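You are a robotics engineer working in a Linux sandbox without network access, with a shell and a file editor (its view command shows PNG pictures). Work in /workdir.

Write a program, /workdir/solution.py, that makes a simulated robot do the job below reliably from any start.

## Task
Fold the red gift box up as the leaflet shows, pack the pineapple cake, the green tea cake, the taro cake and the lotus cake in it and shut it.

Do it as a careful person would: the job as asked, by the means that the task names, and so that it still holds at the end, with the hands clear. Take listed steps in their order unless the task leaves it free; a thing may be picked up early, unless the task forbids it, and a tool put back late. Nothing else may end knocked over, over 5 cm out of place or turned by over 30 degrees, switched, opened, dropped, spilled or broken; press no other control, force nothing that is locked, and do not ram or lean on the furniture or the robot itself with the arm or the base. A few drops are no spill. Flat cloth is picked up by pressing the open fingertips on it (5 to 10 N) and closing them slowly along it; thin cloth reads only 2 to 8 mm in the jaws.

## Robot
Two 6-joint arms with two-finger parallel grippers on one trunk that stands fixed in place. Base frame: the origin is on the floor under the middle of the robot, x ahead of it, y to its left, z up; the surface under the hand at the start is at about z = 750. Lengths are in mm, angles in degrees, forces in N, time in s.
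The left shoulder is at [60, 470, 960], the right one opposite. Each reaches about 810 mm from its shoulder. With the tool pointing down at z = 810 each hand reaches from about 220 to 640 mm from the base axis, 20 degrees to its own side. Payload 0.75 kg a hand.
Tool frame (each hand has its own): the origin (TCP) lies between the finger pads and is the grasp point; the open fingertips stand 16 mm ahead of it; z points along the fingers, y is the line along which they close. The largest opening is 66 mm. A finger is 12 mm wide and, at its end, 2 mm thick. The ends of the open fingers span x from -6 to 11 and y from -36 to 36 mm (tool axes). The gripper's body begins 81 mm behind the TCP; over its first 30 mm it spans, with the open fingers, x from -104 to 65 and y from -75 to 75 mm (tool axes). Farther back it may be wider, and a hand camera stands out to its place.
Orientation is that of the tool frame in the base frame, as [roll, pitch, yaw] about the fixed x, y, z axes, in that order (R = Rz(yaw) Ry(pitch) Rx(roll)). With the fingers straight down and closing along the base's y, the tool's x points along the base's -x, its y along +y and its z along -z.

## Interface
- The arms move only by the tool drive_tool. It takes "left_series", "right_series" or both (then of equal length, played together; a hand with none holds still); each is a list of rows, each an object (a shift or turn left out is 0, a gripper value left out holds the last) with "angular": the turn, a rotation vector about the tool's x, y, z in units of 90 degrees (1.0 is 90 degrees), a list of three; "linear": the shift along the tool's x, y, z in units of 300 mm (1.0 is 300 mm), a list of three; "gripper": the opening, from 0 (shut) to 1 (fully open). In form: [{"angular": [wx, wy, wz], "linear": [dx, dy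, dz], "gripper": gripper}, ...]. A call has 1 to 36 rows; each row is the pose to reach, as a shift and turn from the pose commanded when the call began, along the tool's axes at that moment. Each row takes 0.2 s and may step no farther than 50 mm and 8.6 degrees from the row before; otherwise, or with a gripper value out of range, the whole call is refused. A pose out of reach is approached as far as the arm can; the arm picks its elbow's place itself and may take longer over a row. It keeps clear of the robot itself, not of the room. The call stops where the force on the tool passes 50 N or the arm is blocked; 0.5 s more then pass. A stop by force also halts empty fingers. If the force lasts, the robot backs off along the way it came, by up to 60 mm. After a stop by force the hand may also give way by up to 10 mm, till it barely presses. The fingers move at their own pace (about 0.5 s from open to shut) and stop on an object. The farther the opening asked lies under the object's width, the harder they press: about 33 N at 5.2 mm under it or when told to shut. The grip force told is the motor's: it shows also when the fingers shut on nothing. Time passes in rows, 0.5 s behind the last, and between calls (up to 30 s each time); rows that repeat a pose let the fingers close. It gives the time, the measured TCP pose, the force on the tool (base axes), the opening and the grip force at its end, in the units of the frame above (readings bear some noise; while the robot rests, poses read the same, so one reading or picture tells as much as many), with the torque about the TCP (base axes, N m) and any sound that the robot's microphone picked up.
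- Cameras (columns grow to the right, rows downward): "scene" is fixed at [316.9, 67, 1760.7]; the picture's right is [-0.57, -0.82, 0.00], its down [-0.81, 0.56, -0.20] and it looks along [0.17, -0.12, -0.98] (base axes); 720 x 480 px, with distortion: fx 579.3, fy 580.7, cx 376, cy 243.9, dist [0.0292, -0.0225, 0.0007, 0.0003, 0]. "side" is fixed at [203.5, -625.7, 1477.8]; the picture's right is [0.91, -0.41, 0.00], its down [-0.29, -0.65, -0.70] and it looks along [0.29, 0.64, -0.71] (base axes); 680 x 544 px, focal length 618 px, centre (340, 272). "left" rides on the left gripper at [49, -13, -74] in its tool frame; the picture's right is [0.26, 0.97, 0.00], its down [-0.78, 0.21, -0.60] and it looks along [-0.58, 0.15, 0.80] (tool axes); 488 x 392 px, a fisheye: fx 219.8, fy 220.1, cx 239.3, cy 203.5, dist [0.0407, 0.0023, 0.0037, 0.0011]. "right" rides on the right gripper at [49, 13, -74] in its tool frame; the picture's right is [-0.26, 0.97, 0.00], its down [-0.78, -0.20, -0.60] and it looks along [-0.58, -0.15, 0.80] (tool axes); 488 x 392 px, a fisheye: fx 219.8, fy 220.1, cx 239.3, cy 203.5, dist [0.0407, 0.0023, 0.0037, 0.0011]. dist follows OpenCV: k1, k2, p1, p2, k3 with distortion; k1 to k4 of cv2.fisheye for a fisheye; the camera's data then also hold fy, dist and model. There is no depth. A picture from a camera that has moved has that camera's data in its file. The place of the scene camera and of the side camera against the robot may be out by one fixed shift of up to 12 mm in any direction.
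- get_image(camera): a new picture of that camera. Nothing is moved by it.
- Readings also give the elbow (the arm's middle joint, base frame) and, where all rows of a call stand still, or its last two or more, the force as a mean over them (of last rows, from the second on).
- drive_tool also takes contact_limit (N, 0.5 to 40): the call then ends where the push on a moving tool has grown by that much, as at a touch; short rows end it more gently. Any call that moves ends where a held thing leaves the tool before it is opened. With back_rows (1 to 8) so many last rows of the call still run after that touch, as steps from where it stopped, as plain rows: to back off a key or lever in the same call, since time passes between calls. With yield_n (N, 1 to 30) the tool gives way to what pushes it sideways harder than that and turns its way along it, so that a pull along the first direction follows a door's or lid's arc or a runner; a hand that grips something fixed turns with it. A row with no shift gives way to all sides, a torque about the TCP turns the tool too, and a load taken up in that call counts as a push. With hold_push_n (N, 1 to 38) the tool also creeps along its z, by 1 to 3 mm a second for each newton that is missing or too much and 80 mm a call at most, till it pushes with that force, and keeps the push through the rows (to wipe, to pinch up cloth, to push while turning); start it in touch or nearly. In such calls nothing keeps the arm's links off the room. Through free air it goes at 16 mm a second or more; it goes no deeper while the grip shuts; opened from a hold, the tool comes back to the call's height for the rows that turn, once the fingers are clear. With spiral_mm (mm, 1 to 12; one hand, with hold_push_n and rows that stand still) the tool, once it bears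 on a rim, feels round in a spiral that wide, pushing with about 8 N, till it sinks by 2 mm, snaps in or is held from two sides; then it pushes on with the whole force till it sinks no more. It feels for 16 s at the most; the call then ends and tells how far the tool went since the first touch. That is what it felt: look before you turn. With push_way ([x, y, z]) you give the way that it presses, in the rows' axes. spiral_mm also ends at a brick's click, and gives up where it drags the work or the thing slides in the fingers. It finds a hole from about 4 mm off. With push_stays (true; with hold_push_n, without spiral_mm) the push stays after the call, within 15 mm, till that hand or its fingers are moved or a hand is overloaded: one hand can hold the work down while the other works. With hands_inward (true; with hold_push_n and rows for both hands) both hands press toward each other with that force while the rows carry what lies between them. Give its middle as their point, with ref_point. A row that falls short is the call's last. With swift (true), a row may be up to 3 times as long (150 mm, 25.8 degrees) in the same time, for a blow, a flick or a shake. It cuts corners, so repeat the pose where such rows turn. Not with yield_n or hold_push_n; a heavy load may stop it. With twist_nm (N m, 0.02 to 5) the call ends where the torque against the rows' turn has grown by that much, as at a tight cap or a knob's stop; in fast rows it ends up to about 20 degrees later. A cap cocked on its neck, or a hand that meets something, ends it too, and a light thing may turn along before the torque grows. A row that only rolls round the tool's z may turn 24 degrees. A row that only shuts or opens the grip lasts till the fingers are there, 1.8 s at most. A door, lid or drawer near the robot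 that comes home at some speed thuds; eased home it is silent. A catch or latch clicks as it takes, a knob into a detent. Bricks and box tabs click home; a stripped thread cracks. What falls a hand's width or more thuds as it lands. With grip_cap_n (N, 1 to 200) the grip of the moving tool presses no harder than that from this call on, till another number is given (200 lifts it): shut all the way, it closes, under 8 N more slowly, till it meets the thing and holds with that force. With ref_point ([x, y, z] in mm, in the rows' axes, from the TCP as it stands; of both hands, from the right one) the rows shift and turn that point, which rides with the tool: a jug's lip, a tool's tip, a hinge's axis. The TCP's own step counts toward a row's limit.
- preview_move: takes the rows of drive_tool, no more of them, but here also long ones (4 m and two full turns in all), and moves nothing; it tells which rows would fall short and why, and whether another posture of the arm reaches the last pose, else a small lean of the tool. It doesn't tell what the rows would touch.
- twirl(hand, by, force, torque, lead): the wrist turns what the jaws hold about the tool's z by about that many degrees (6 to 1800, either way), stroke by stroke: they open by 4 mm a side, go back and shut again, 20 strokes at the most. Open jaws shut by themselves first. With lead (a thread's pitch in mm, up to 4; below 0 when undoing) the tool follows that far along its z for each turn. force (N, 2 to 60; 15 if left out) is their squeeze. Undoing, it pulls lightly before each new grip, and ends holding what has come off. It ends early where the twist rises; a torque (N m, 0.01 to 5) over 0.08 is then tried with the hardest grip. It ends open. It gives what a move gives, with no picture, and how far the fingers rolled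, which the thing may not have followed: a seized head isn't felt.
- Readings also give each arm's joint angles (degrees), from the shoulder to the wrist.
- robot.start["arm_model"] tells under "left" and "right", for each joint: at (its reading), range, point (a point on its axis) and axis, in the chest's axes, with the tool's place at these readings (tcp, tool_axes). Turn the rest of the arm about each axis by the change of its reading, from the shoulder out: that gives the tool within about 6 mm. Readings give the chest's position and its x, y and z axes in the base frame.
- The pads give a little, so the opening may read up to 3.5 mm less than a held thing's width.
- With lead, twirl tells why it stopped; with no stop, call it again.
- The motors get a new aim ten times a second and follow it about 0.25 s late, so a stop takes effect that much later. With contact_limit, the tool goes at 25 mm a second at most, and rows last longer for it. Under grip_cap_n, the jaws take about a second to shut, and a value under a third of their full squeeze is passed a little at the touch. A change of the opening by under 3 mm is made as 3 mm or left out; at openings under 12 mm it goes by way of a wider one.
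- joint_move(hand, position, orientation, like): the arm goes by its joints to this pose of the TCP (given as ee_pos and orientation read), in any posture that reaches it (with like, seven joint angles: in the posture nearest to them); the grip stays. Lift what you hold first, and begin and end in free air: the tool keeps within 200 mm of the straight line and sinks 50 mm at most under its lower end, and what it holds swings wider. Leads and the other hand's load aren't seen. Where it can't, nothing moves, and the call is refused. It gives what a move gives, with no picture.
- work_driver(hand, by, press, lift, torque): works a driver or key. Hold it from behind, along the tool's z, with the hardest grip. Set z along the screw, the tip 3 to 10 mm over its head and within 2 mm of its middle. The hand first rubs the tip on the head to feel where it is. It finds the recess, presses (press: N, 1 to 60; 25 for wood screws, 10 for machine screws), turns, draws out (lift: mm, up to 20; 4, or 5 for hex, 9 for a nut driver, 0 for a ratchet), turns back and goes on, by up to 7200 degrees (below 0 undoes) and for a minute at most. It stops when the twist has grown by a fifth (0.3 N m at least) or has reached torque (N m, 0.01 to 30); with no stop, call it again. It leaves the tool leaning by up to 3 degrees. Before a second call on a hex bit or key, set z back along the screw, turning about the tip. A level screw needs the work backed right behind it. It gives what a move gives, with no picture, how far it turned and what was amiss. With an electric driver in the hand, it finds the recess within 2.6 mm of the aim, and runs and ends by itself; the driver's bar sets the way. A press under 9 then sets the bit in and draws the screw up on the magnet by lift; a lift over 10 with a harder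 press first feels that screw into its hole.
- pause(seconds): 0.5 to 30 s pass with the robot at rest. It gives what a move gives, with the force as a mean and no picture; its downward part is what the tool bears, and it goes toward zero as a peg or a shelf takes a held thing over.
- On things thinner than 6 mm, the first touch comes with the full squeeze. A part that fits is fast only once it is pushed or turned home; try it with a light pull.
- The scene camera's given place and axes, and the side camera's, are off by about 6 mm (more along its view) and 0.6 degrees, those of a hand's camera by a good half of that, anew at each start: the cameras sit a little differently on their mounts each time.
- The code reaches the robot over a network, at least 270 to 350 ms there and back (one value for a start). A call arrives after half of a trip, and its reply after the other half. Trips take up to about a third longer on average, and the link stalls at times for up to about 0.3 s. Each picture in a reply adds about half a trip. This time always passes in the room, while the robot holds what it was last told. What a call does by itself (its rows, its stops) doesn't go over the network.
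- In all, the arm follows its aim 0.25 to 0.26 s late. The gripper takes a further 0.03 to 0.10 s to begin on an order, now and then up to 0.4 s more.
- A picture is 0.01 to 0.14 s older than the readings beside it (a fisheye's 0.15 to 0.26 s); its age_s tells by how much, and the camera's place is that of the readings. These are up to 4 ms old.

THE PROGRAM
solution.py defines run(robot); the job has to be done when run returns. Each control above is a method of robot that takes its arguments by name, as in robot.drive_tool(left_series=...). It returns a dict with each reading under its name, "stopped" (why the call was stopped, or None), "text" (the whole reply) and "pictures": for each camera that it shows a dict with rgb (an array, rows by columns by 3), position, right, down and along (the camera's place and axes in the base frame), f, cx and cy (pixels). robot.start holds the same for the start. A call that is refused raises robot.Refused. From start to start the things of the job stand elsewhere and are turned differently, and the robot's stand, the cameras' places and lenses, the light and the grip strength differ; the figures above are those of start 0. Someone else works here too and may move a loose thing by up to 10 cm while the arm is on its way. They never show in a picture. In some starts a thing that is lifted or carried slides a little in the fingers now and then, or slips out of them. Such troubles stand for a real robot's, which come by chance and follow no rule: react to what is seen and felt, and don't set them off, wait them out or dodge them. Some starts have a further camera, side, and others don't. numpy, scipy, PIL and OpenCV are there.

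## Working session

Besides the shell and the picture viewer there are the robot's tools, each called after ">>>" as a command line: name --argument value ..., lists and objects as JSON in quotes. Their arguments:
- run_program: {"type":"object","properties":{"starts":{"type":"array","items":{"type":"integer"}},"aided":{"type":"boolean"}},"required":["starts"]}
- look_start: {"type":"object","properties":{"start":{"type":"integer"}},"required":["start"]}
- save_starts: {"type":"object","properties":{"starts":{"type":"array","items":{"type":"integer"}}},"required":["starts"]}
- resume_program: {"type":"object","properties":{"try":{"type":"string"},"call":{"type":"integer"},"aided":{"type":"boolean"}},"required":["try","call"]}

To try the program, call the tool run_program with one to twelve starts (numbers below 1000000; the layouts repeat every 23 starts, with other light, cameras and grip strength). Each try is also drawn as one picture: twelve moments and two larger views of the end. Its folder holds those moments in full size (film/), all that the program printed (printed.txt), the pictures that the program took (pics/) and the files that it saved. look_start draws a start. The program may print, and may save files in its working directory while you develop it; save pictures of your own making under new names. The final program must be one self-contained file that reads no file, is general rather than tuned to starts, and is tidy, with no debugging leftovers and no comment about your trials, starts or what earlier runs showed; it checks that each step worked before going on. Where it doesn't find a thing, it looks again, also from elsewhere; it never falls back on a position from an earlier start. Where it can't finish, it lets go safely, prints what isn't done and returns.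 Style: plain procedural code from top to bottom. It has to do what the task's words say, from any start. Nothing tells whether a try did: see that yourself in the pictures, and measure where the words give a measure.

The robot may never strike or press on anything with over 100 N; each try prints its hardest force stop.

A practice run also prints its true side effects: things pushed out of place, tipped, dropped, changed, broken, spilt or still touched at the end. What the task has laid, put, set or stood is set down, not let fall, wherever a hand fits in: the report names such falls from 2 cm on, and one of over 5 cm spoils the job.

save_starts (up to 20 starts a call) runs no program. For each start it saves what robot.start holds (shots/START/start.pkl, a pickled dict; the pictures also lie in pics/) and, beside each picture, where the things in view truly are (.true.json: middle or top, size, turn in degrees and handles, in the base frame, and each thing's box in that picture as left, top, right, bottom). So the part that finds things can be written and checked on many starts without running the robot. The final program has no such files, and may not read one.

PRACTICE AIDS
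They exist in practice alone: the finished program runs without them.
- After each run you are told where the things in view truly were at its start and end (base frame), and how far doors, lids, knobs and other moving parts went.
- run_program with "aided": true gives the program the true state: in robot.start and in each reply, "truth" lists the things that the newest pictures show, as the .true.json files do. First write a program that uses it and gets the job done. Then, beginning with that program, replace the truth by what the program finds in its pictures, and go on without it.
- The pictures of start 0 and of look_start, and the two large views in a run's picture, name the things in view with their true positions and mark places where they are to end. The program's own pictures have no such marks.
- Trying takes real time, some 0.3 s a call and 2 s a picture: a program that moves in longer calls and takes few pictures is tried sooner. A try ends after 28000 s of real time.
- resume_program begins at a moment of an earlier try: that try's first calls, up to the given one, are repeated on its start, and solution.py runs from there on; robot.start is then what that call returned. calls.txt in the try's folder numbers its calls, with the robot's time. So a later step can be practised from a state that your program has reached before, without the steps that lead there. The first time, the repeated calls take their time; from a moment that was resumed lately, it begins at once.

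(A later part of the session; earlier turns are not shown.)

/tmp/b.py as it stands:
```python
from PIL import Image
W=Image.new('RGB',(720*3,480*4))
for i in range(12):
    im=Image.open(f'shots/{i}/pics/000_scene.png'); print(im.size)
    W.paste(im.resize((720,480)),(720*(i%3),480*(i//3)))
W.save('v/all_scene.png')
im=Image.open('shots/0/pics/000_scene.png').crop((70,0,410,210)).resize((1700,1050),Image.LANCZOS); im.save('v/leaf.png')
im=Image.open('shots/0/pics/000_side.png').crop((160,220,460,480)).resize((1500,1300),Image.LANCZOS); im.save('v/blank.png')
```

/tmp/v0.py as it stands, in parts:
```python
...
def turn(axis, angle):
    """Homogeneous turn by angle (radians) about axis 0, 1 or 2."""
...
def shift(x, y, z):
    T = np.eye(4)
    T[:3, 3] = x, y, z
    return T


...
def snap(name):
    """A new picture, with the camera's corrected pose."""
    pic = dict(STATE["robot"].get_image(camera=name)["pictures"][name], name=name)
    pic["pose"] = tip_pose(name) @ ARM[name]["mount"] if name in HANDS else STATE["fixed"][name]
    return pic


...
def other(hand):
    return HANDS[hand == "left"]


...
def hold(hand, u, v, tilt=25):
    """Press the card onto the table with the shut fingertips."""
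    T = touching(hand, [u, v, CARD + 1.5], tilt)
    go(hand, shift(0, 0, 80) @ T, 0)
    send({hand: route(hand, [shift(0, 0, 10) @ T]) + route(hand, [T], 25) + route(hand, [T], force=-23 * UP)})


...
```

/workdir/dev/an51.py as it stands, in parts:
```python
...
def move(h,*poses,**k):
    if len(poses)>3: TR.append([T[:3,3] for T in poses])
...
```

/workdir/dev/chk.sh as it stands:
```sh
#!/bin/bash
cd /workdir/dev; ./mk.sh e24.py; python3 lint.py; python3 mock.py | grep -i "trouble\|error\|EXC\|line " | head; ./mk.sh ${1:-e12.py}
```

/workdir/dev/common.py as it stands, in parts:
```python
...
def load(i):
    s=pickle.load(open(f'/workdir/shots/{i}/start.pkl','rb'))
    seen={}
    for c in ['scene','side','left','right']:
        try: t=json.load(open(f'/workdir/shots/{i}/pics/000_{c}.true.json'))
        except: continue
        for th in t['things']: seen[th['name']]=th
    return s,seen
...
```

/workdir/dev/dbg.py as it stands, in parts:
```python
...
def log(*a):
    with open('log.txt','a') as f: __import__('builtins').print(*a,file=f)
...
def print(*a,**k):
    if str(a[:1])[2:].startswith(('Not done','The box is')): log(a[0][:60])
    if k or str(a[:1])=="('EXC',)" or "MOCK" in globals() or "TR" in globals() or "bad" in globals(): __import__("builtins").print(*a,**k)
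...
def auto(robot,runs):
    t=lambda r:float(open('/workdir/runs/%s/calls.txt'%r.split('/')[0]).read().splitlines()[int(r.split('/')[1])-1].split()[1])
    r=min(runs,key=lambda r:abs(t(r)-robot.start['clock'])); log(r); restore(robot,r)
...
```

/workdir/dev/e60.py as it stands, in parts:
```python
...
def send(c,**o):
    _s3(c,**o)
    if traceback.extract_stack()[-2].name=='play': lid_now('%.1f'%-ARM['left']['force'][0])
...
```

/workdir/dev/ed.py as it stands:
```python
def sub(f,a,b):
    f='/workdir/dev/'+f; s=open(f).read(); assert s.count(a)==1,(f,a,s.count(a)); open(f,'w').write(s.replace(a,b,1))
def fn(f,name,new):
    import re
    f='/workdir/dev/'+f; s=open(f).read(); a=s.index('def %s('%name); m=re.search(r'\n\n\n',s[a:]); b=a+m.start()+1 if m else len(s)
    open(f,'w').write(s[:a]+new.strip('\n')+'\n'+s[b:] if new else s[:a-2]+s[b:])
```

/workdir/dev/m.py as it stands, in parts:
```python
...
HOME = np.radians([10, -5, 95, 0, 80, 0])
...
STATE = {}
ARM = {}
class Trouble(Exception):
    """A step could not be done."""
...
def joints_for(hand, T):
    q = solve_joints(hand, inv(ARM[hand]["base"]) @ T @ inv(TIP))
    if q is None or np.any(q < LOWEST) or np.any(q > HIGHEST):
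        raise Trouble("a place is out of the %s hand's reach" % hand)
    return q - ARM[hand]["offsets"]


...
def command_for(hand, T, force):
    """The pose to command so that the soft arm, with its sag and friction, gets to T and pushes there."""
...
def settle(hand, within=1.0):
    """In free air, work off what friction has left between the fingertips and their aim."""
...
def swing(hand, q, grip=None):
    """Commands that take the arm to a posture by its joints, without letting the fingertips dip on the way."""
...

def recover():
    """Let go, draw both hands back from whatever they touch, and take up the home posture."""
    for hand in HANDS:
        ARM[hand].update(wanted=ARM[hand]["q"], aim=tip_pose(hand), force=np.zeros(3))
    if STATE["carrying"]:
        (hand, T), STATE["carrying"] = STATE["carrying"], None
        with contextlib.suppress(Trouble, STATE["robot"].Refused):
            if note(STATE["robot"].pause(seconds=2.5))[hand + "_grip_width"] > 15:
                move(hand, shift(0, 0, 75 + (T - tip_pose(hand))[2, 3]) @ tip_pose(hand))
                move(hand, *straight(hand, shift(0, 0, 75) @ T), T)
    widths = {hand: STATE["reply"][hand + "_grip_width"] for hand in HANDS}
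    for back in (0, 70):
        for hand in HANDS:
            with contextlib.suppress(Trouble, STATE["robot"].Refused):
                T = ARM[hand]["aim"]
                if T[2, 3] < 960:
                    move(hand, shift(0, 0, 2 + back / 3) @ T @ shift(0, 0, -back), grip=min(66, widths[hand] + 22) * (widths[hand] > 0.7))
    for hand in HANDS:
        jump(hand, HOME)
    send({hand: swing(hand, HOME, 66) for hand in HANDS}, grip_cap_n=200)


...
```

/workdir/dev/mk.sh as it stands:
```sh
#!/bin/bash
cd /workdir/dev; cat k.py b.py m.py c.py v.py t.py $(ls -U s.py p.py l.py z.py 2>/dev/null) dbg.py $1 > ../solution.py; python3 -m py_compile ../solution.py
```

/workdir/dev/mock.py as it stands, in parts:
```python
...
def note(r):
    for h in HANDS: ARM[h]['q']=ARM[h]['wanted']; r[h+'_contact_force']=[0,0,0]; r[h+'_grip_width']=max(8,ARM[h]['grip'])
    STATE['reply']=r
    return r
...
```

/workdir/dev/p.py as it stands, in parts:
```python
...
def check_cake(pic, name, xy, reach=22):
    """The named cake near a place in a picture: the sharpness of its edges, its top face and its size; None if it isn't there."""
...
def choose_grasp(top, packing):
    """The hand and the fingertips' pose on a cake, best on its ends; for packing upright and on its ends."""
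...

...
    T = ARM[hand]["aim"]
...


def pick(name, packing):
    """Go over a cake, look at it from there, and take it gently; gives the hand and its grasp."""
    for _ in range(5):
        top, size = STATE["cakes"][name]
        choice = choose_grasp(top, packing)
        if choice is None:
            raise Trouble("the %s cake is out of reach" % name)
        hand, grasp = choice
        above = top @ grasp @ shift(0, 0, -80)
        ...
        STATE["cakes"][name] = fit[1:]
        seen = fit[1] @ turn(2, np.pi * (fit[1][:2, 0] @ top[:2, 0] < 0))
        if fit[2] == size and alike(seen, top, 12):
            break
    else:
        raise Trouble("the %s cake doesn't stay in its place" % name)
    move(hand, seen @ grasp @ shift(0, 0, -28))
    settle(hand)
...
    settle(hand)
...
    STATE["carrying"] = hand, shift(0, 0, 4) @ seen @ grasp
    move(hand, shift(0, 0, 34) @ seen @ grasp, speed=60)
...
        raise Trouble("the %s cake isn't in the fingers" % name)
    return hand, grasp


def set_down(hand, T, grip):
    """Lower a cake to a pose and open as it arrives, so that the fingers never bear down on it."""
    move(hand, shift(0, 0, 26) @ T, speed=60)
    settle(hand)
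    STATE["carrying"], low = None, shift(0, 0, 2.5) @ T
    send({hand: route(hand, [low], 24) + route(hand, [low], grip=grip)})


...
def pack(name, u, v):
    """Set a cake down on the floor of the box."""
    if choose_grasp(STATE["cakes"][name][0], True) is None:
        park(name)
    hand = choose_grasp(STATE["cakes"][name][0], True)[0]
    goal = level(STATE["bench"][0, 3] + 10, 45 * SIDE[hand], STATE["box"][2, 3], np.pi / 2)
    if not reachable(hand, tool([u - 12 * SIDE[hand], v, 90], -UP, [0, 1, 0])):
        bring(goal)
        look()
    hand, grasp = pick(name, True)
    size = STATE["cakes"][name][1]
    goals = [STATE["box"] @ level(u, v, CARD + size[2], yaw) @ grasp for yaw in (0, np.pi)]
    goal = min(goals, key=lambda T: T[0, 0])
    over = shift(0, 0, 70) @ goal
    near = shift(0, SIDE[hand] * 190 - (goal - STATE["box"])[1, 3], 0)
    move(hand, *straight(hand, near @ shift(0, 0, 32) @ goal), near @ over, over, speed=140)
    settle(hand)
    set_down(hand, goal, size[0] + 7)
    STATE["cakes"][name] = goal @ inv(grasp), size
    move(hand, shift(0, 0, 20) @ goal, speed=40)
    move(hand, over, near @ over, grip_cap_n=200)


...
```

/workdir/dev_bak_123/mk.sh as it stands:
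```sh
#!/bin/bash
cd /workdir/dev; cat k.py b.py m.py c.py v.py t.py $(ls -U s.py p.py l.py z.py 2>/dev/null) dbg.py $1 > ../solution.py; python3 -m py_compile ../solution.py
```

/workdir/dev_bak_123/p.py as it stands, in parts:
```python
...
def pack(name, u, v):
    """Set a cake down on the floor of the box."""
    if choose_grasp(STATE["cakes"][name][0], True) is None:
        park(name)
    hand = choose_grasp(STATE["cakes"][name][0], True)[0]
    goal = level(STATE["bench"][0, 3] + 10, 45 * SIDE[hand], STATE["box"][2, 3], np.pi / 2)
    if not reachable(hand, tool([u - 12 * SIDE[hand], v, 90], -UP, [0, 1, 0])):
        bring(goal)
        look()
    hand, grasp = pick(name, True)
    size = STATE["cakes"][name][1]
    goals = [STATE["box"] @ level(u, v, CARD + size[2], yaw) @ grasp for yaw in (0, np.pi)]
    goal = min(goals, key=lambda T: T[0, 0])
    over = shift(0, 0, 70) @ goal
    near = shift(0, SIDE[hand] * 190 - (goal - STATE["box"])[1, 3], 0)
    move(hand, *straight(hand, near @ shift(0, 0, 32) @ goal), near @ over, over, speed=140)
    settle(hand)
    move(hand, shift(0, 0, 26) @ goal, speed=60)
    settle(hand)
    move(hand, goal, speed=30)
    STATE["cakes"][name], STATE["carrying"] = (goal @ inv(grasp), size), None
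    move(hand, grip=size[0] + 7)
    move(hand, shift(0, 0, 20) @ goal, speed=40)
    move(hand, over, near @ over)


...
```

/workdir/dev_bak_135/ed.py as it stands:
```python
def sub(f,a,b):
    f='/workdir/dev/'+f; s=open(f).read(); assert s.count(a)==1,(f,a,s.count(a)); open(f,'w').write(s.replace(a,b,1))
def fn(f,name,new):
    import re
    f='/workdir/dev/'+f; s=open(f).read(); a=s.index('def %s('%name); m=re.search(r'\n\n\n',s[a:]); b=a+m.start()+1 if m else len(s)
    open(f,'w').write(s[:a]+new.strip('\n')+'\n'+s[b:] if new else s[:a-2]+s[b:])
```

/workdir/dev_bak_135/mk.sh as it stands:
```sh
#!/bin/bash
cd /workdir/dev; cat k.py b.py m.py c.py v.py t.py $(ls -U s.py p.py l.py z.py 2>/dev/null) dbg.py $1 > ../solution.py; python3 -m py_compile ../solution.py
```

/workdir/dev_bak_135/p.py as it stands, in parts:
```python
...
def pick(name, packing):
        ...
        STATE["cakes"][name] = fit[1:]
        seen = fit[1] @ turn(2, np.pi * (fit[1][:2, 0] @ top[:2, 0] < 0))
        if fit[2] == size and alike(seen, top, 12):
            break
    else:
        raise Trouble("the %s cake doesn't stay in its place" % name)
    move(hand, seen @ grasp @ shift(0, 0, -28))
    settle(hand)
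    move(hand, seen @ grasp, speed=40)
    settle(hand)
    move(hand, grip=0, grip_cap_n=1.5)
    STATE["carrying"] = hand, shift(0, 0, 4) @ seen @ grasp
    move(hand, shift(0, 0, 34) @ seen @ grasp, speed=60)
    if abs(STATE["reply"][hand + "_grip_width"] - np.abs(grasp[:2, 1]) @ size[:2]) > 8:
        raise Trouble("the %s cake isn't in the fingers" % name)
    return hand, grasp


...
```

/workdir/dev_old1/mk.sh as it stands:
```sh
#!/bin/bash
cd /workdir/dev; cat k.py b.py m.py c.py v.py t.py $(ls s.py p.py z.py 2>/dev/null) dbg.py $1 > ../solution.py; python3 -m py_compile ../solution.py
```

```bash
cd /workdir/dev; cat > /tmp/e.py <<'EOF'
from ed import *
sub('p.py','''def pick(name, packing):''','''def shut_gently(hand, width):
    """Set the jaws going under the lightest cap and wait for them. A grip that is caught at its first touch is begun anew."""
    T = ARM[hand]["aim"]
    for last in (False, False, False, True):
        send({hand: [(command_for(hand, T @ shift(0, 0, 1.2), np.zeros(3)), 0)]}, grip_cap_n=1.5)
        gap = STATE["reply"][hand + "_grip_width"] - width
        if last or abs(gap) > 1.1 or STATE["reply"][hand + "_finger_force"] > 1.7:
            return note(STATE["robot"].pause(seconds=1.3 + max(0, gap) / 15))
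        move(hand, T, grip=66, grip_cap_n=200)


def pick(name, packing):''')
sub('p.py','''    move(hand, seen @ grasp, speed=40)
    settle(hand)
    move(hand, grip=0, grip_cap_n=1.5)
''','''    move(hand, seen @ grasp @ shift(0, 0, -1), speed=40)
    settle(hand)
    width = np.abs(grasp[:2, 1]) @ size[:2]
    shut_gently(hand, width)
''')
sub('p.py','''"_grip_width"] - np.abs(grasp[:2, 1]) @ size[:2]) > 8''','''"_grip_width"] - width) > 8''')
EOF
PYTHONPATH=. python3 /tmp/e.py; cat > e70.py <<'EOF'
import collections
def main(robot):
    auto(robot,RUNS); global note; _n=note; R=[]
    def note(r): R.append(r); return _n(r)
    for name in ('pineapple','taro','lotus'):
        top,size=STATE['cakes'][name]; h,grasp=choose_grasp(top,False)
        send({h: swing(h, joints_for(h, top@grasp@shift(0,0,-80)), 66), other(h): swing(other(h), HOME)}); settle(h,2)
        fit=check_cake(snap(h),name,top[:2,3]); seen=fit[1]@turn(2,np.pi*(fit[1][:2,0]@top[:2,0]<0))
        W=54
        def s(r): return '%.1f/%.0f%s%s'%(W-r[h+'_grip_width'],r[h+'_finger_force'],'C'*('crack' in r['text']),'S'*bool(r['stopped']))
        out=[]; H=collections.Counter()
        for i in range(36):
            move(h,seen@grasp@shift(0,0,-8),grip=66,grip_cap_n=200); move(h,seen@grasp@shift(0,0,-1),speed=40); R.clear()
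            shut_gently(h,W); k=len(R); move(h,seen@grasp@shift(0,0,-2)); move(h,grip=66); H[s(R[k])[:3]]+=1
            out.append('%s%s'%(s(R[k-2]).split('/')[0],'r'*(k//2-1)))
            if any('C' in s(r) for r in R): break
        log(name[0],'n',i+1,*['%sx%d'%x for x in sorted(collections.Counter(out).items())],'last',*map(s,R),sorted(H.items()))
        move(h,seen@grasp@shift(0,0,-80),grip=66)
RUNS=['168_start1041/54']
EOF
./mk.sh e70.py && echo built
```

```text
built
```

>>> resume_program --try "168_start1041" --call 54

```text
start 1041: the program ran to its end; ended at 352 s after 175 calls; force stops 0; side effects: cake pineapple broken; cake taro broken; cake lotus broken; picture: runs/183_start1041/film.png
truly, at the start (base frame, mm): red gift box middle [400.0, -163.0, 755.0], turned -56.0 degrees; pineapple cake middle [513.0, 206.0, 764.0], turned 11.0 degrees; red gift box inside top [403.0, -161.0, 756.0], turned -56.0 degrees; green tea cake middle [588.0, 127.0, 764.0], turned -1.0 degrees; taro cake middle [369.0, -386.0, 764.0], turned -53.0 degrees; lotus cake middle [606.0, -351.0, 764.0], turned 29.0 degrees; red gift box left inner wall middle [302.0, -19.0, 755.0], turned to 0.0 degrees (shut 90.0, open 0.0); red gift box left wall top middle [318.0, -43.0, 755.0], turned to 0.0 degrees (shut 90.0, open 0.0); red gift box left back ear middle [404.0, -29.0, 755.0], turned to 0.0 degrees (shut 90.0, open 0.0); red gift box left outer wall middle [335.0, -68.0, 755.0], turned to -0.0 degrees (shut 90.0, open 0.0); red gift box left lid wing middle [479.0, 6.0, 755.0], turned to 0.0 degrees (shut 90.0, open 0.0); red gift box front wall middle [333.0, -208.0, 755.0], turned to 0.0 degrees (shut 90.0, open 0.0); red gift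 box left front ear middle [273.0, -118.0, 755.0], turned to -0.0 degrees (shut 90.0, open 0.0); red gift box right front ear middle [395.0, -297.0, 755.0], turned to -0.0 degrees (shut 90.0, open 0.0); red gift box right outer wall middle [464.0, -258.0, 755.0], turned to -0.0 degrees (shut 90.0, open 0.0); red gift box back wall middle [466.0, -118.0, 755.0], turned to -0.0 degrees (shut 90.0, open 0.0)
truly, at the end (base frame, mm): red gift box middle [400.0, -163.0, 755.0], turned -56.0 degrees; pineapple cake middle [510.0, 217.0, 764.0], turned 12.0 degrees; red gift box inside top [403.0, -161.0, 756.0], turned -56.0 degrees; green tea cake middle [588.0, 127.0, 764.0], turned -1.0 degrees; taro cake middle [367.0, -387.0, 764.0], turned -53.0 degrees; lotus cake middle [604.0, -351.0, 764.0], turned 29.0 degrees; red gift box right inner wall middle [497.0, -307.0, 755.0], turned to 0.0 degrees (shut 90.0, open 0.0); red gift box right wall top middle [481.0, -283.0, 755.0], turned to 0.0 degrees (shut 90.0, open 0.0); red gift box right back ear middle [526.0, -209.0, 755.0], turned to 0.0 degrees (shut 90.0, open 0.0); red gift box right outer wall middle [464.0, -258.0, 755.0], turned to -0.0 degrees (shut 90.0, open 0.0); red gift box right lid wing middle [586.0, -153.0, 755.0], turned to 0.0 degrees (shut 90.0, open 0.0); red gift box right front ear middle [395.0, -297.0, 755.0], turned to -0.0 degrees (shut 90.0, open 0.0); leaflet middle [810.0, -169.0, 886.0], turned -95.0 degrees; red gift box back wall middle [466.0, -118.0, 755.0], turned to -0.0 degrees (shut 90.0, open 0.0); red gift box lid middle [532.0, -74.0, 755.0], turned to -0.0 degrees (shut 90.0, open 0.0); red gift box front wall middle [333.0, -208.0, 755.0], turned to 0.0 degrees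 (shut 90.0, open 0.0)
truly, parts that move: red gift box left inner wall turns from 90 (shut) to 0 (open) degrees: 0 at the start, 0 to 0 on the way, 0 at the end; red gift box left wall top turns from 90 (shut) to 0 (open) degrees: 0 at the start, 0 to 0 on the way, 0 at the end; red gift box left back ear turns from 90 (shut) to 0 (open) degrees: 0 at the start, 0 to 0 on the way, 0 at the end; red gift box left outer wall turns from 90 (shut) to 0 (open) degrees: -0 at the start, -0 to -0 on the way, -0 at the end; red gift box left lid wing turns from 90 (shut) to 0 (open) degrees: 0 at the start, 0 to 0 on the way, 0 at the end; red gift box front wall turns from 90 (shut) to 0 (open) degrees: 0 at the start, 0 to 0 on the way, 0 at the end; red gift box left front ear turns from 90 (shut) to 0 (open) degrees: -0 at the start, -0 to -0 on the way, -0 at the end; red gift box right front ear turns from 90 (shut) to 0 (open) degrees: -0 at the start, -0 to -0 on the way, -0 at the end
```

```bash
cd /workdir/runs && cut -c1-600 $(ls -d 1[7-9][0-9]_* | tail -1)/log.txt
```

```text
168_start1041/54
  near pineapple [518.8 205. ]
   ! 120 heard: crack
p n 10 -1.4x2 -2.1x1 -3.1x1 -3.1rx1 1.9x2 2.2x2 2.5rx1 last -1.4/0 8.1/10C 8.1/3 -11.7/0 [('1.9', 2), ('2.2', 2), ('2.5', 2), ('2.8', 3), ('8.1', 1)]
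  near taro [ 370.6 -389.8]
   ! 176 heard: crack
t n 8 1.2x1 1.9x2 2.2x3 2.5rx2 last 2.2/8 10.1/10C 11.1/4 -11.7/0 [('11.', 1), ('2.2', 4), ('2.5', 1), ('2.8', 2)]
  near lotus [ 610.6 -353.6]
   ! 226 heard: crack
l n 6 -3.1rx2 1.9rx3 2.5x1 last 2.5/8 5.5/3C 5.5/3 -11.3/0 [('1.9', 3), ('2.2', 2), ('5.5', 1)]
CHECKPOINT end call 229
```

```bash
cd /workdir/dev; cat > /tmp/e.py <<'EOF'
from ed import *
fn('p.py','shut_gently','''def shut_gently(hand, width):
    """Set the jaws going under a light cap, and wait at rest till they hold."""
    send({hand: [(ARM[hand]["command"] @ shift(0, 0, -1.2), 0)]}, grip_cap_n=1.5)
    note(STATE["robot"].pause(seconds=0.5 + (66 - width) / 15))
''')
EOF
PYTHONPATH=. python3 /tmp/e.py; ./mk.sh e70.py && echo built
```

```text
built
```

>>> resume_program --try "168_start1041" --call 54

```text
start 1041: the program ran to its end; ended at 216 s after 78 calls; force stops 0; side effects: cake pineapple broken; cake taro broken; cake lotus broken; picture: runs/184_start1041/film.png
truly, at the start (base frame, mm): red gift box middle [400.0, -163.0, 755.0], turned -56.0 degrees; pineapple cake middle [513.0, 206.0, 764.0], turned 11.0 degrees; red gift box inside top [403.0, -161.0, 756.0], turned -56.0 degrees; green tea cake middle [588.0, 127.0, 764.0], turned -1.0 degrees; taro cake middle [369.0, -386.0, 764.0], turned -53.0 degrees; lotus cake middle [606.0, -351.0, 764.0], turned 29.0 degrees; red gift box left inner wall middle [302.0, -19.0, 755.0], turned to 0.0 degrees (shut 90.0, open 0.0); red gift box left wall top middle [318.0, -43.0, 755.0], turned to 0.0 degrees (shut 90.0, open 0.0); red gift box left back ear middle [404.0, -29.0, 755.0], turned to 0.0 degrees (shut 90.0, open 0.0); red gift box left outer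 wall middle [335.0, -68.0, 755.0], turned to -0.0 degrees (shut 90.0, open 0.0); red gift box left lid wing middle [479.0, 6.0, 755.0], turned to 0.0 degrees (shut 90.0, open 0.0); red gift box front wall middle [333.0, -208.0, 755.0], turned to 0.0 degrees (shut 90.0, open 0.0); red gift box left front ear middle [273.0, -118.0, 755.0], turned to -0.0 degrees (shut 90.0, open 0.0); red gift box right front ear middle [395.0, -297.0, 755.0], turned to -0.0 degrees (shut 90.0, open 0.0); red gift box right outer wall middle [464.0, -258.0, 755.0], turned to -0.0 degrees (shut 90.0, open 0.0); red gift box back wall middle [466.0, -118.0, 755.0], turned to -0.0 degrees (shut 90.0, open 0.0)
truly, at the end (base frame, mm): red gift box middle [400.0, -163.0, 755.0], turned -56.0 degrees; pineapple cake middle [512.0, 208.0, 764.0], turned 10.0 degrees; red gift box inside top [403.0, -161.0, 756.0], turned -56.0 degrees; green tea cake middle [588.0, 127.0, 764.0], turned -1.0 degrees; taro cake middle [369.0, -384.0, 764.0], turned -52.0 degrees; lotus cake middle [603.0, -350.0, 764.0], turned 29.0 degrees; red gift box right inner wall middle [497.0, -307.0, 755.0], turned to 0.0 degrees (shut 90.0, open 0.0); red gift box right wall top middle [481.0, -283.0, 755.0], turned to 0.0 degrees (shut 90.0, open 0.0); red gift box right back ear middle [526.0, -209.0, 755.0], turned to 0.0 degrees (shut 90.0, open 0.0); red gift box right outer wall middle [464.0, -258.0, 755.0], turned to -0.0 degrees (shut 90.0, open 0.0); red gift box right lid wing middle [586.0, -153.0, 755.0], turned to 0.0 degrees (shut 90.0, open 0.0); red gift box right front ear middle [395.0, -297.0, 755.0], turned to -0.0 degrees (shut 90.0, open 0.0); leaflet middle [810.0, -169.0, 886.0], turned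 -95.0 degrees; red gift box back wall middle [466.0, -118.0, 755.0], turned to -0.0 degrees (shut 90.0, open 0.0); red gift box lid middle [532.0, -74.0, 755.0], turned to -0.0 degrees (shut 90.0, open 0.0); red gift box front wall middle [333.0, -208.0, 755.0], turned to 0.0 degrees (shut 90.0, open 0.0)
truly, parts that move: red gift box left inner wall turns from 90 (shut) to 0 (open) degrees: 0 at the start, 0 to 0 on the way, 0 at the end; red gift box left wall top turns from 90 (shut) to 0 (open) degrees: 0 at the start, 0 to 0 on the way, 0 at the end; red gift box left back ear turns from 90 (shut) to 0 (open) degrees: 0 at the start, 0 to 0 on the way, 0 at the end; red gift box left outer wall turns from 90 (shut) to 0 (open) degrees: -0 at the start, -0 to -0 on the way, -0 at the end; red gift box left lid wing turns from 90 (shut) to 0 (open) degrees: 0 at the start, 0 to 0 on the way, 0 at the end; red gift box front wall turns from 90 (shut) to 0 (open) degrees: 0 at the start, 0 to 0 on the way, 0 at the end; red gift box left front ear turns from 90 (shut) to 0 (open) degrees: -0 at the start, -0 to -0 on the way, -0 at the end; red gift box right front ear turns from 90 (shut) to 0 (open) degrees: -0 at the start, -0 to -0 on the way, -0 at the end
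```

```bash
cd /workdir/runs && cut -c1-600 $(ls -d 1[7-9][0-9]_* | tail -1)/log.txt; python3 - <<'EOF'
for r in ('178','181'):
    L=[l.split() for l in open('/workdir/runs/%s_start1041/calls.txt'%r)]
    t=[float(l[1]) for l in L]
    print(r,' '.join('%.1f/%.1f'%(t[i-1]-t[i-2],t[i]-t[i-1]) for i,l in enumerate(L) if l[-1]=='pause')[:420])
EOF
```

```text
168_start1041/54
  near pineapple [518.8 205. ]
   ! 91 heard: crack
p n 6 0.5x2 1.5x3 1.9x1 last 0.5/1 8.5/0C 9.1/4 -12.0/0 [('0.5', 1), ('1.9', 4), ('9.1', 1)]
  near taro [ 373.8 -387.4]
   ! 113 heard: crack
t n 3 -2.1x1 0.9x1 1.9x1 last -2.1/0 7.1/12C 9.4/3 -11.7/0 [('1.9', 2), ('9.4', 1)]
  near lotus [ 610.6 -353.6]
   ! 130 heard: crack
l n 2 -1.8x1 0.9x1 last -1.8/0 5.2/1 5.8/3C -12.0/0 [('1.2', 1), ('5.8', 1)]
CHECKPOINT end call 132
178 1.0/2.1 1.5/2.0 1.5/2.1 1.6/2.1 1.5/2.1 1.5/2.1 1.5/2.1 1.0/2.1 1.5/2.1 1.5/2.1 1.5/2.1 1.5/2.1 1.5/2.2 1.5/2.1 1.6/2.0 1.5/2.1 1.5/2.1 1.5/2.1 1.5/2.1 1.5/2.1 1.5/2.1 1.0/2.1 1.0/2.1 1.5/2.0 1.4/2.1 1.5/2.1 1.6/2.1 1.5/2.1 1.4/2.2 1.0/2.1 1.0/2.1 1.4/2.1 1.4/2.1 1.5/2.1 1.0/2.1 1.0/2.1 1.0/2.1 1.5/2.1 1.5/2.0 1.5/2.1 1.2/3.6 1.5/3.5 1.2/3.5 1.7/3.5 1.5/3.5 1.5/3.5 2.8/3.5 1.7/3.5 1.0/3.5 1.2/3.5 1.3/3.5 1.0/3.5 1.0/
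181 1.0/2.6 1.5/2.6 2.0/4.0 1.5/4.0 1.5/2.6 1.0/2.7 1.5/2.6 1.0/2.6
```

```bash
cd /workdir/dev; cat > e71.py <<'EOF'
import collections
def main(robot):
    auto(robot,RUNS); global note; _n=note; R=[]
    def note(r): R.append(r); return _n(r)
    for name in ('pineapple','green tea','taro','lotus'):
        top,size=STATE['cakes'][name]; h,grasp=choose_grasp(top,False)
        send({h: swing(h, joints_for(h, top@grasp@shift(0,0,-80)), 66), other(h): swing(other(h), HOME)}); settle(h,2)
        fit=check_cake(snap(h),name,top[:2,3]); seen=fit[1]@turn(2,np.pi*(fit[1][:2,0]@top[:2,0]<0))
        W=round(np.abs(grasp[:2,1])@size[:2])
        def s(r): return '%.1f/%.0f%s%s'%(W-r[h+'_grip_width'],r[h+'_finger_force'],'C'*('crack' in r['text']),'S'*bool(r['stopped']))
        out=[]; H=collections.Counter()
        move(h,seen@grasp@shift(0,0,-28)); settle(h)
        for i in range(30):
            move(h,seen@grasp@shift(0,0,-(i%3)),speed=40); R.clear()
            move(h,grip=W-2); move(h,shift(0,0,10)@seen@grasp); H[s(R[-1])]+=1; move(h,seen@grasp@shift(0,0,-(i%3)-1),speed=30); move(h,grip=66)
            if any(set('CS')&set(s(r)) for r in R): out.append('%d:'%i+'>'.join(map(s,R[:-1])))
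            if any('C' in s(r) for r in R): break
        log(name[0],'n',i+1,*out[:6],*['%sx%d'%x for x in sorted(H.items())])
        move(h,seen@grasp@shift(0,0,-80),grip=66); E=[]
        for i in range(4): move(h,grip=W-2); E.append(s(R[-1])); move(h,grip=66)
        log('empty',*E)
RUNS=['168_start1041/54']
EOF
./mk.sh e71.py && echo built
```

```text
built
```

>>> resume_program --try "168_start1041" --call 54

```text
start 1041: the program ran to its end; ended at 958 s after 660 calls; force stops 0; side effects: none; picture: runs/185_start1041/film.png
truly, at the start (base frame, mm): red gift box middle [400.0, -163.0, 755.0], turned -56.0 degrees; pineapple cake middle [513.0, 206.0, 764.0], turned 11.0 degrees; red gift box inside top [403.0, -161.0, 756.0], turned -56.0 degrees; green tea cake middle [588.0, 127.0, 764.0], turned -1.0 degrees; taro cake middle [369.0, -386.0, 764.0], turned -53.0 degrees; lotus cake middle [606.0, -351.0, 764.0], turned 29.0 degrees; red gift box left inner wall middle [302.0, -19.0, 755.0], turned to 0.0 degrees (shut 90.0, open 0.0); red gift box left wall top middle [318.0, -43.0, 755.0], turned to 0.0 degrees (shut 90.0, open 0.0); red gift box left back ear middle [404.0, -29.0, 755.0], turned to 0.0 degrees (shut 90.0, open 0.0); red gift box left outer wall middle [335.0, -68.0, 755.0], turned to -0.0 degrees (shut 90.0, open 0.0); red gift box left lid wing middle [479.0, 6.0, 755.0], turned to 0.0 degrees (shut 90.0, open 0.0); red gift box front wall middle [333.0, -208.0, 755.0], turned to 0.0 degrees (shut 90.0, open 0.0); red gift box left front ear middle [273.0, -118.0, 755.0], turned to -0.0 degrees (shut 90.0, open 0.0); red gift box right front ear middle [395.0, -297.0, 755.0], turned to -0.0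 degrees (shut 90.0, open 0.0); red gift box right outer wall middle [464.0, -258.0, 755.0], turned to -0.0 degrees (shut 90.0, open 0.0); red gift box back wall middle [466.0, -118.0, 755.0], turned to -0.0 degrees (shut 90.0, open 0.0)
truly, at the end (base frame, mm): red gift box middle [400.0, -163.0, 755.0], turned -56.0 degrees; pineapple cake middle [517.0, 189.0, 764.0], turned 15.0 degrees; red gift box inside top [403.0, -161.0, 756.0], turned -56.0 degrees; green tea cake middle [572.0, 130.0, 764.0], turned -1.0 degrees; taro cake middle [381.0, -376.0, 764.0], turned -53.0 degrees; lotus cake middle [611.0, -357.0, 764.0], turned 31.0 degrees; red gift box right inner wall middle [497.0, -307.0, 755.0], turned to 0.0 degrees (shut 90.0, open 0.0); red gift box right wall top middle [481.0, -283.0, 755.0], turned to 0.0 degrees (shut 90.0, open 0.0); red gift box right back ear middle [526.0, -209.0, 755.0], turned to 0.0 degrees (shut 90.0, open 0.0); red gift box right outer wall middle [464.0, -258.0, 755.0], turned to -0.0 degrees (shut 90.0, open 0.0); red gift box right lid wing middle [586.0, -153.0, 755.0], turned to 0.0 degrees (shut 90.0, open 0.0); red gift box right front ear middle [395.0, -297.0, 755.0], turned to -0.0 degrees (shut 90.0, open 0.0); leaflet middle [810.0, -169.0, 886.0], turned -95.0 degrees; red gift box back wall middle [466.0, -118.0, 755.0], turned to -0.0 degrees (shut 90.0, open 0.0); red gift box lid middle [532.0, -74.0, 755.0], turned to -0.0 degrees (shut 90.0, open 0.0); red gift box front wall middle [333.0, -208.0, 755.0], turned to 0.0 degrees (shut 90.0, open 0.0)
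truly, parts that move: red gift box left inner wall turns from 90 (shut) to 0 (open) degrees: 0 at the start, 0 to 0 on the way, 0 at the end; red gift box left wall top turns from 90 (shut) to 0 (open) degrees: 0 at the start, 0 to 0 on the way, 0 at the end; red gift box left back ear turns from 90 (shut) to 0 (open) degrees: 0 at the start, 0 to 0 on the way, 0 at the end; red gift box left outer wall turns from 90 (shut) to 0 (open) degrees: -0 at the start, -0 to -0 on the way, -0 at the end; red gift box left lid wing turns from 90 (shut) to 0 (open) degrees: 0 at the start, 0 to 0 on the way, 0 at the end; red gift box front wall turns from 90 (shut) to 0 (open) degrees: 0 at the start, 0 to 0 on the way, 0 at the end; red gift box left front ear turns from 90 (shut) to 0 (open) degrees: -0 at the start, -0 to -0 on the way, -0 at the end; red gift box right front ear turns from 90 (shut) to 0 (open) degrees: -0 at the start, -0 to -0 on the way, -0 at the end
```

```bash
cd /workdir/runs && cut -c1-600 $(ls -d 1[7-9][0-9]_* | tail -1)/log.txt | grep -v "^   !"
```

```text
168_start1041/54
  near pineapple [518.8 205. ]
p n 30 1.5/2x16 1.5/3x2 1.9/2x10 1.9/3x2
empty 1.9/0 1.9/0 1.9/0 1.9/0
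  near green tea [593.1 124.8]
g n 30 1.0/3x13 1.0/4x17
empty 2.0/0 2.0/0 2.0/0 2.0/0
  near taro [ 373.8 -387.4]
t n 30 0.9/1x1 1.5/1x2 1.5/2x13 1.9/2x10 1.9/3x4
empty 1.9/0 1.9/0 1.9/0 1.9/0
  near lotus [ 610.2 -352.7]
l n 30 1.5/1x1 1.5/2x15 1.9/2x9 1.9/3x5
empty 1.9/0 1.9/0 1.9/0 1.9/0
CHECKPOINT end call 714
```

```bash
cd /workdir/dev; python3 - <<'EOF'
import json,glob,collections
C=collections.Counter()
for f in glob.glob('/workdir/shots/*/pics/*.true.json'):
    d=json.load(open(f)); d=d if isinstance(d,list) else d.get('things',[])
    for t in d:
        if 'cake' in t['name']: C[(t['name'][:3],tuple(t['size']),t.get('tilt'))]+=1
print(C)
EOF
cat > /tmp/e.py <<'EOF'
from ed import *
fn('p.py','shut_gently','')
sub('p.py','''    move(hand, seen @ grasp @ shift(0, 0, -1), speed=40)
    settle(hand)
    width = np.abs(grasp[:2, 1]) @ size[:2]
    shut_gently(hand, width)
''','''    move(hand, seen @ grasp, speed=40)
    settle(hand)
    move(hand, grip=np.abs(grasp[:2, 1]) @ size[:2] - 2)
''')
sub('p.py','''    if abs(STATE["reply"][hand + "_grip_width"] - width) > 8:''','''    if not holding(hand):''')
sub('p.py','''    move(hand, shift(0, 0, 26) @ T, speed=60)
    settle(hand)
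''','''    if not holding(hand):
        raise Trouble("the cake has slipped out of the fingers")
    move(hand, shift(0, 0, 26) @ T, speed=60)
    settle(hand)
''')
sub('p.py','''near @ over, grip_cap_n=200)''','''near @ over)''')
sub('m.py','''            if note(STATE["robot"].pause(seconds=2.5))[hand + "_grip_width"] > 15:''','''            if holding(hand):''')
sub('m.py','''def recover():''','''def holding(hand):
    """Whether the jaws press on something; a faint reading is taken once more."""
    force = hand + "_finger_force"
    return STATE["reply"][force] > 1 or STATE["reply"][force] + note(STATE["robot"].pause(seconds=0.5))[force] > 0.7


def recover():''')
EOF
PYTHONPATH=. python3 /tmp/e.py; grep -n "def pick" -B4 p.py; grep -h "f 0\.[0-9]" ../runs/111_start5/log.txt | grep -o "w 66.0 f [0-9.]*" | sort | uniq -c
```

```text
Counter({('pin', (54.0, 33.0, 22.0), 0): 184, ('gre', (54.0, 33.0, 22.0), 0): 184, ('tar', (54.0, 33.0, 22.0), 0): 184, ('lot', (54.0, 33.0, 22.0), 0): 184})
128-                    choices.append((abs(tilt) / 15 - 3 * (quarter % 2) + abs(q[5]) / 2 - SIDE[hand] * top[1, 3] / 100, hand, grasp))
129-    return min(choices, key=FIRST)[1:] if choices else None
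130-
131-
132:def pick(name, packing):
      5 w 66.0 f 0.0
      4 w 66.0 f 0.1
```

```bash
cd /workdir/dev && cat > /tmp/e.py <<'EOF'
from ed import *
fn('m.py','holding','''def holding(hand):
    """Whether the jaws press on a cake; a faint reading is taken once more."""
    force = STATE["reply"][hand + "_finger_force"]
    if force < 1:
        force += note(STATE["robot"].pause(seconds=0.5))[hand + "_finger_force"]
    return force > 0.7 and STATE["reply"][hand + "_grip_width"] > 15
''')
EOF
PYTHONPATH=. python3 /tmp/e.py; sed -i "s/r\[h+'_contact_force'\]=\[0,0,0\];/r[h+'_contact_force']=[0,0,0]; r[h+'_finger_force']=3;/" mock.py; ./chk.sh && echo built; grep -c "def holding" ../solution.py; tail -3 ../solution.py
```

```text
undefined set() unused set()
built
1
    return pics
def main(robot):
    real_run(Counted(robot))
```

>>> run_program --starts '[1051,1052,1053,1054,1055,1056,1057,1058,1059,1060,1061,1062]' --aided true

```text
start 1051: the program ran to its end; ended at 1228 s after 598 calls; force stops 0; side effects: none; picture: runs/186_start1051/film.png
truly, at the start (base frame, mm): red gift box middle [389.0, 74.0, 755.0], turned -69.0 degrees; pineapple cake middle [522.0, 362.0, 764.0], turned -121.0 degrees; red gift box inside top [393.0, 75.0, 756.0], turned -69.0 degrees; green tea cake middle [572.0, 295.0, 764.0], turned 176.0 degrees; taro cake middle [611.0, -94.0, 764.0], turned 42.0 degrees; lotus cake middle [655.0, -180.0, 764.0], turned 140.0 degrees; red gift box left outer wall middle [347.0, 181.0, 755.0], turned to -0.0 degrees (shut 90.0, open 0.0); red gift box left wall top middle [337.0, 209.0, 755.0], turned to 0.0 degrees (shut 90.0, open 0.0); red gift box left back ear middle [424.0, 204.0, 755.0], turned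 to 0.0 degrees (shut 90.0, open 0.0); red gift box left inner wall middle [326.0, 236.0, 755.0], turned to 0.0 degrees (shut 90.0, open 0.0); red gift box left front ear middle [276.0, 146.0, 755.0], turned to -0.0 degrees (shut 90.0, open 0.0); red gift box back wall middle [464.0, 103.0, 755.0], turned to -0.0 degrees (shut 90.0, open 0.0); red gift box left lid wing middle [504.0, 221.0, 755.0], turned to 0.0 degrees (shut 90.0, open 0.0); red gift box front wall middle [314.0, 45.0, 755.0], turned to 0.0 degrees (shut 90.0, open 0.0); red gift box lid middle [538.0, 131.0, 755.0], turned to -0.0 degrees (shut 90.0, open 0.0); red gift box right back ear middle [502.0, 1.0, 755.0], turned to 0.0 degrees (shut 90.0, open 0.0)
truly, at the end (base frame, mm): red gift box right wall top middle [417.0, 109.0, 808.0], turned to 93.2 degrees (shut 90.0, open 0.0); red gift box left wall top middle [426.0, -61.0, 808.0], turned to 93.2 degrees (shut 90.0, open 0.0); red gift box right outer wall middle [416.0, 112.0, 782.0], turned to 89.5 degrees (shut 90.0, open 0.0); red gift box right lid wing middle [417.0, 101.0, 786.0], turned to 88.8 degrees (shut 90.0, open 0.0); red gift box right inner wall middle [417.0, 105.0, 782.0], turned to 86.1 degrees (shut 90.0, open 0.0); red gift box left outer wall middle [426.0, -65.0, 782.0], turned to 89.5 degrees (shut 90.0, open 0.0); red gift box left lid wing middle [425.0, -54.0, 786.0], turned to 88.8 degrees (shut 90.0, open 0.0); red gift box left inner wall middle [426.0, -57.0, 782.0], turned to 86.0 degrees (shut 90.0, open 0.0); red gift box lid middle [421.0, 24.0, 806.0], turned to 91.5 degrees (shut 90.0, open 0.0); red gift box back wall middle [368.0, 21.0, 782.0], turned to 91.1 degrees (shut 90.0, open 0.0);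 red gift box front wall middle [476.0, 27.0, 781.0], turned to 89.2 degrees (shut 90.0, open 0.0); leaflet middle [823.0, 109.0, 886.0], turned -82.0 degrees
truly, parts that move: red gift box left outer wall turns from 90 (shut) to 0 (open) degrees: -0 at the start, -0 to 90.6 on the way, 89.5 at the end; red gift box left wall top turns from 90 (shut) to 0 (open) degrees: 0 at the start, -2.7 to 94.8 on the way, 93.2 at the end; red gift box left back ear turns from 90 (shut) to 0 (open) degrees: 0 at the start, -35.8 to 160.2 on the way, 89.5 at the end; red gift box left inner wall turns from 90 (shut) to 0 (open) degrees: 0 at the start, -0.3 to 134.9 on the way, 86 at the end; red gift box left front ear turns from 90 (shut) to 0 (open) degrees: -0 at the start, -47.7 to 152.4 on the way, 89.5 at the end; red gift box back wall turns from 90 (shut) to 0 (open) degrees: -0 at the start, -0 to 155.7 on the way, 91.1 at the end; red gift box left lid wing turns from 90 (shut) to 0 (open) degrees: 0 at the start, 0 to 96.4 on the way, 88.8 at the end; red gift box front wall turns from 90 (shut) to 0 (open) degrees: 0 at the start, 0 to 153.3 on the way, 89.2 at the end

start 1052: the program ran to its end; ended at 1370 s after 661 calls; force stops 0; side effects: none; picture: runs/186_start1052/film.png
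truly, at the start (base frame, mm): red gift box middle [398.0, -68.0, 746.0], turned -11.0 degrees; pineapple cake middle [503.0, 246.0, 756.0], turned 95.0 degrees; red gift box inside top [399.0, -64.0, 748.0], turned -11.0 degrees; green tea cake middle [463.0, 370.0, 756.0], turned -115.0 degrees; taro cake middle [356.0, -219.0, 756.0], turned -178.0 degrees; lotus cake middle [415.0, -295.0, 756.0], turned 73.0 degrees; red gift box left lid wing middle [333.0, 108.0, 746.0], turned to 0.0 degrees (shut 90.0, open 0.0); red gift box lid middle [427.0, 89.0, 746.0], turned to -0.0 degrees (shut 90.0, open 0.0); red gift box left back ear middle [306.0, 30.0, 746.0], turned to 0.0 degrees (shut 90.0, open 0.0); red gift box tuck flap middle [441.0, 163.0, 746.0], turned to -0.0 degrees (shut 90.0, open 0.0); red gift box back wall middle [413.0, 12.0, 746.0], turned to -0.0 degrees (shut 90.0, open 0.0); red gift box left front ear middle [277.0, -126.0, 746.0], turned to -0.0 degrees (shut 90.0, open 0.0); red gift box front wall middle [384.0, -146.0, 746.0], turned to 0.0 degrees (shut 90.0, open 0.0); red gift box left outer wall middle [285.0, -47.0, 746.0], turned to -0.0 degrees (shut 90.0, open 0.0); red gift box left wall top middle [256.0, -41.0, 746.0], turned to 0.0 degrees (shut 90.0, open 0.0); red gift box right lid wing middle [522.0, 73.0, 746.0], turned to 0.0 degrees (shut 90.0, open 0.0)
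truly, at the end (base frame, mm): red gift box left wall top middle [426.0, -65.0, 799.0], turned to 93.5 degrees (shut 90.0, open 0.0); red gift box right wall top middle [428.0, 105.0, 799.0], turned to 93.2 degrees (shut 90.0, open 0.0); red gift box left outer wall middle [426.0, -69.0, 773.0], turned to 89.5 degrees (shut 90.0, open 0.0); red gift box left lid wing middle [426.0, -57.0, 778.0], turned to 88.8 degrees (shut 90.0, open 0.0); red gift box left inner wall middle [426.0, -61.0, 773.0], turned to 85.7 degrees (shut 90.0, open 0.0); red gift box right outer wall middle [428.0, 108.0, 773.0], turned to 89.5 degrees (shut 90.0, open 0.0); red gift box right lid wing middle [427.0, 97.0, 778.0], turned to 88.8 degrees (shut 90.0, open 0.0); red gift box right inner wall middle [428.0, 101.0, 773.0], turned to 86.1 degrees (shut 90.0, open 0.0); red gift box lid middle [426.0, 20.0, 797.0], turned to 91.5 degrees (shut 90.0, open 0.0); red gift box back wall middle [373.0, 20.0, 773.0], turned to 91.1 degrees (shut 90.0, open 0.0); red gift box front wall middle [481.0, 19.0, 772.0], turned to 89.4 degrees (shut 90.0, open 0.0); leaflet middle [775.0, 197.0, 877.0], turned -88.0 degrees
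truly, parts that move: red gift box left lid wing turns from 90 (shut) to 0 (open) degrees: 0 at the start, 0 to 100.2 on the way, 88.8 at the end; red gift box lid turns from 90 (shut) to 0 (open) degrees: -0 at the start, -98.6 to 91.5 on the way, 91.5 at the end; red gift box left back ear turns from 90 (shut) to 0 (open) degrees: 0 at the start, -33.1 to 160.9 on the way, 89.5 at the end; red gift box tuck flap turns from 90 (shut) to 0 (open) degrees: -0 at the start, -1.2 to 120.7 on the way, 88 at the end; red gift box back wall turns from 90 (shut) to 0 (open) degrees: -0 at the start, -0 to 159.4 on the way, 91.1 at the end; red gift box left front ear turns from 90 (shut) to 0 (open) degrees: -0 at the start, -46.1 to 154.6 on the way, 89.5 at the end; red gift box front wall turns from 90 (shut) to 0 (open) degrees: 0 at the start, 0 to 152.6 on the way, 89.4 at the end; red gift box left outer wall turns from 90 (shut) to 0 (open) degrees: -0 at the start, -0 to 90.6 on the way, 89.5 at the end

start 1053: the program ran to its end; ended at 958 s after 526 calls; force stops 0; side effects: none; picture: runs/186_start1053/film.png
truly, at the start (base frame, mm): red gift box middle [437.0, -1.0, 752.0], turned 57.0 degrees; pineapple cake middle [522.0, 307.0, 761.0], turned 39.0 degrees; red gift box inside top [434.0, 1.0, 753.0], turned 57.0 degrees; green tea cake middle [449.0, 216.0, 761.0], turned -158.0 degrees; taro cake middle [458.0, -402.0, 761.0], turned -172.0 degrees; lotus cake middle [275.0, -227.0, 761.0], turned 37.0 degrees; red gift box right lid wing middle [354.0, 167.0, 752.0], turned to 0.0 degrees (shut 90.0, open 0.0); red gift box lid middle [303.0, 86.0, 752.0], turned to -0.0 degrees (shut 90.0, open 0.0); red gift box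 tuck flap middle [240.0, 127.0, 752.0], turned to -0.0 degrees (shut 90.0, open 0.0); red gift box right back ear middle [429.0, 133.0, 752.0], turned to 0.0 degrees (shut 90.0, open 0.0); red gift box back wall middle [369.0, 43.0, 752.0], turned to -0.0 degrees (shut 90.0, open 0.0); red gift box left inner wall middle [343.0, -147.0, 752.0], turned to 0.0 degrees (shut 90.0, open 0.0); red gift box left wall top middle [358.0, -122.0, 752.0], turned to 0.0 degrees (shut 90.0, open 0.0); red gift box left outer wall middle [375.0, -97.0, 752.0], turned to -0.0 degrees (shut 90.0, open 0.0); red gift box left lid wing middle [250.0, 5.0, 752.0], turned to 0.0 degrees (shut 90.0, open 0.0); red gift box left back ear middle [312.0, -49.0, 752.0], turned to 0.0 degrees (shut 90.0, open 0.0)
truly, at the end (base frame, mm): red gift box middle [405.0, 6.0, 752.0], turned 90.0 degrees; pineapple cake middle [522.0, 307.0, 761.0], turned 39.0 degrees; red gift box inside top [401.0, 6.0, 753.0], turned 90.0 degrees; green tea cake middle [340.0, 395.0, 761.0], turned -159.0 degrees; taro cake middle [456.0, -402.0, 761.0], turned -173.0 degrees; lotus cake middle [341.0, -402.0, 761.0], turned 37.0 degrees; red gift box right lid wing middle [314.0, 103.0, 843.0], turned to 1.1 degrees (shut 90.0, open 0.0); red gift box left lid wing middle [312.0, -89.0, 843.0], turned to 1.1 degrees (shut 90.0, open 0.0); red gift box right wall top middle [406.0, 92.0, 805.0], turned to 93.3 degrees (shut 90.0, open 0.0); red gift box left wall top middle [404.0, -79.0, 805.0], turned to 95.1 degrees (shut 90.0, open 0.0); red gift box right outer wall middle [406.0, 95.0, 779.0], turned to 89.5 degrees (shut 90.0, open 0.0); red gift box right front ear middle [437.0, 91.0, 777.0],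 turned to 89.5 degrees (shut 90.0, open 0.0); red gift box right inner wall middle [406.0, 88.0, 779.0], turned to 85.9 degrees (shut 90.0, open 0.0); red gift box right back ear middle [375.0, 92.0, 777.0], turned to 89.5 degrees (shut 90.0, open 0.0); red gift box left outer wall middle [404.0, -82.0, 779.0], turned to 89.5 degrees (shut 90.0, open 0.0); red gift box left inner wall middle [404.0, -76.0, 778.0], turned to 85.4 degrees (shut 90.0, open 0.0)
truly, parts that move: red gift box right lid wing turns from 90 (shut) to 0 (open) degrees: 0 at the start, 0 to 5.3 on the way, 1.1 at the end; red gift box lid turns from 90 (shut) to 0 (open) degrees: -0 at the start, -98.6 to 35.1 on the way, -45.5 at the end; red gift box tuck flap turns from 90 (shut) to 0 (open) degrees: -0 at the start, -0.4 to 0.7 on the way, -0.4 at the end; red gift box right back ear turns from 90 (shut) to 0 (open) degrees: 0 at the start, -71.5 to 161.9 on the way, 89.5 at the end; red gift box back wall turns from 90 (shut) to 0 (open) degrees: -0 at the start, -0 to 160 on the way, 89.9 at the end; red gift box left inner wall turns from 90 (shut) to 0 (open) degrees: 0 at the start, -0.5 to 117.7 on the way, 85.4 at the end; red gift box left wall top turns from 90 (shut) to 0 (open) degrees: 0 at the start, -2.6 to 95.1 on the way, 95.1 at the end; red gift box left outer wall turns from 90 (shut) to 0 (open) degrees: -0 at the start, -0 to 90.5 on the way, 89.5 at the end

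start 1054: the program ran to its end; ended at 1293 s after 651 calls; force stops 0; side effects: none; picture: runs/186_start1054/film.png
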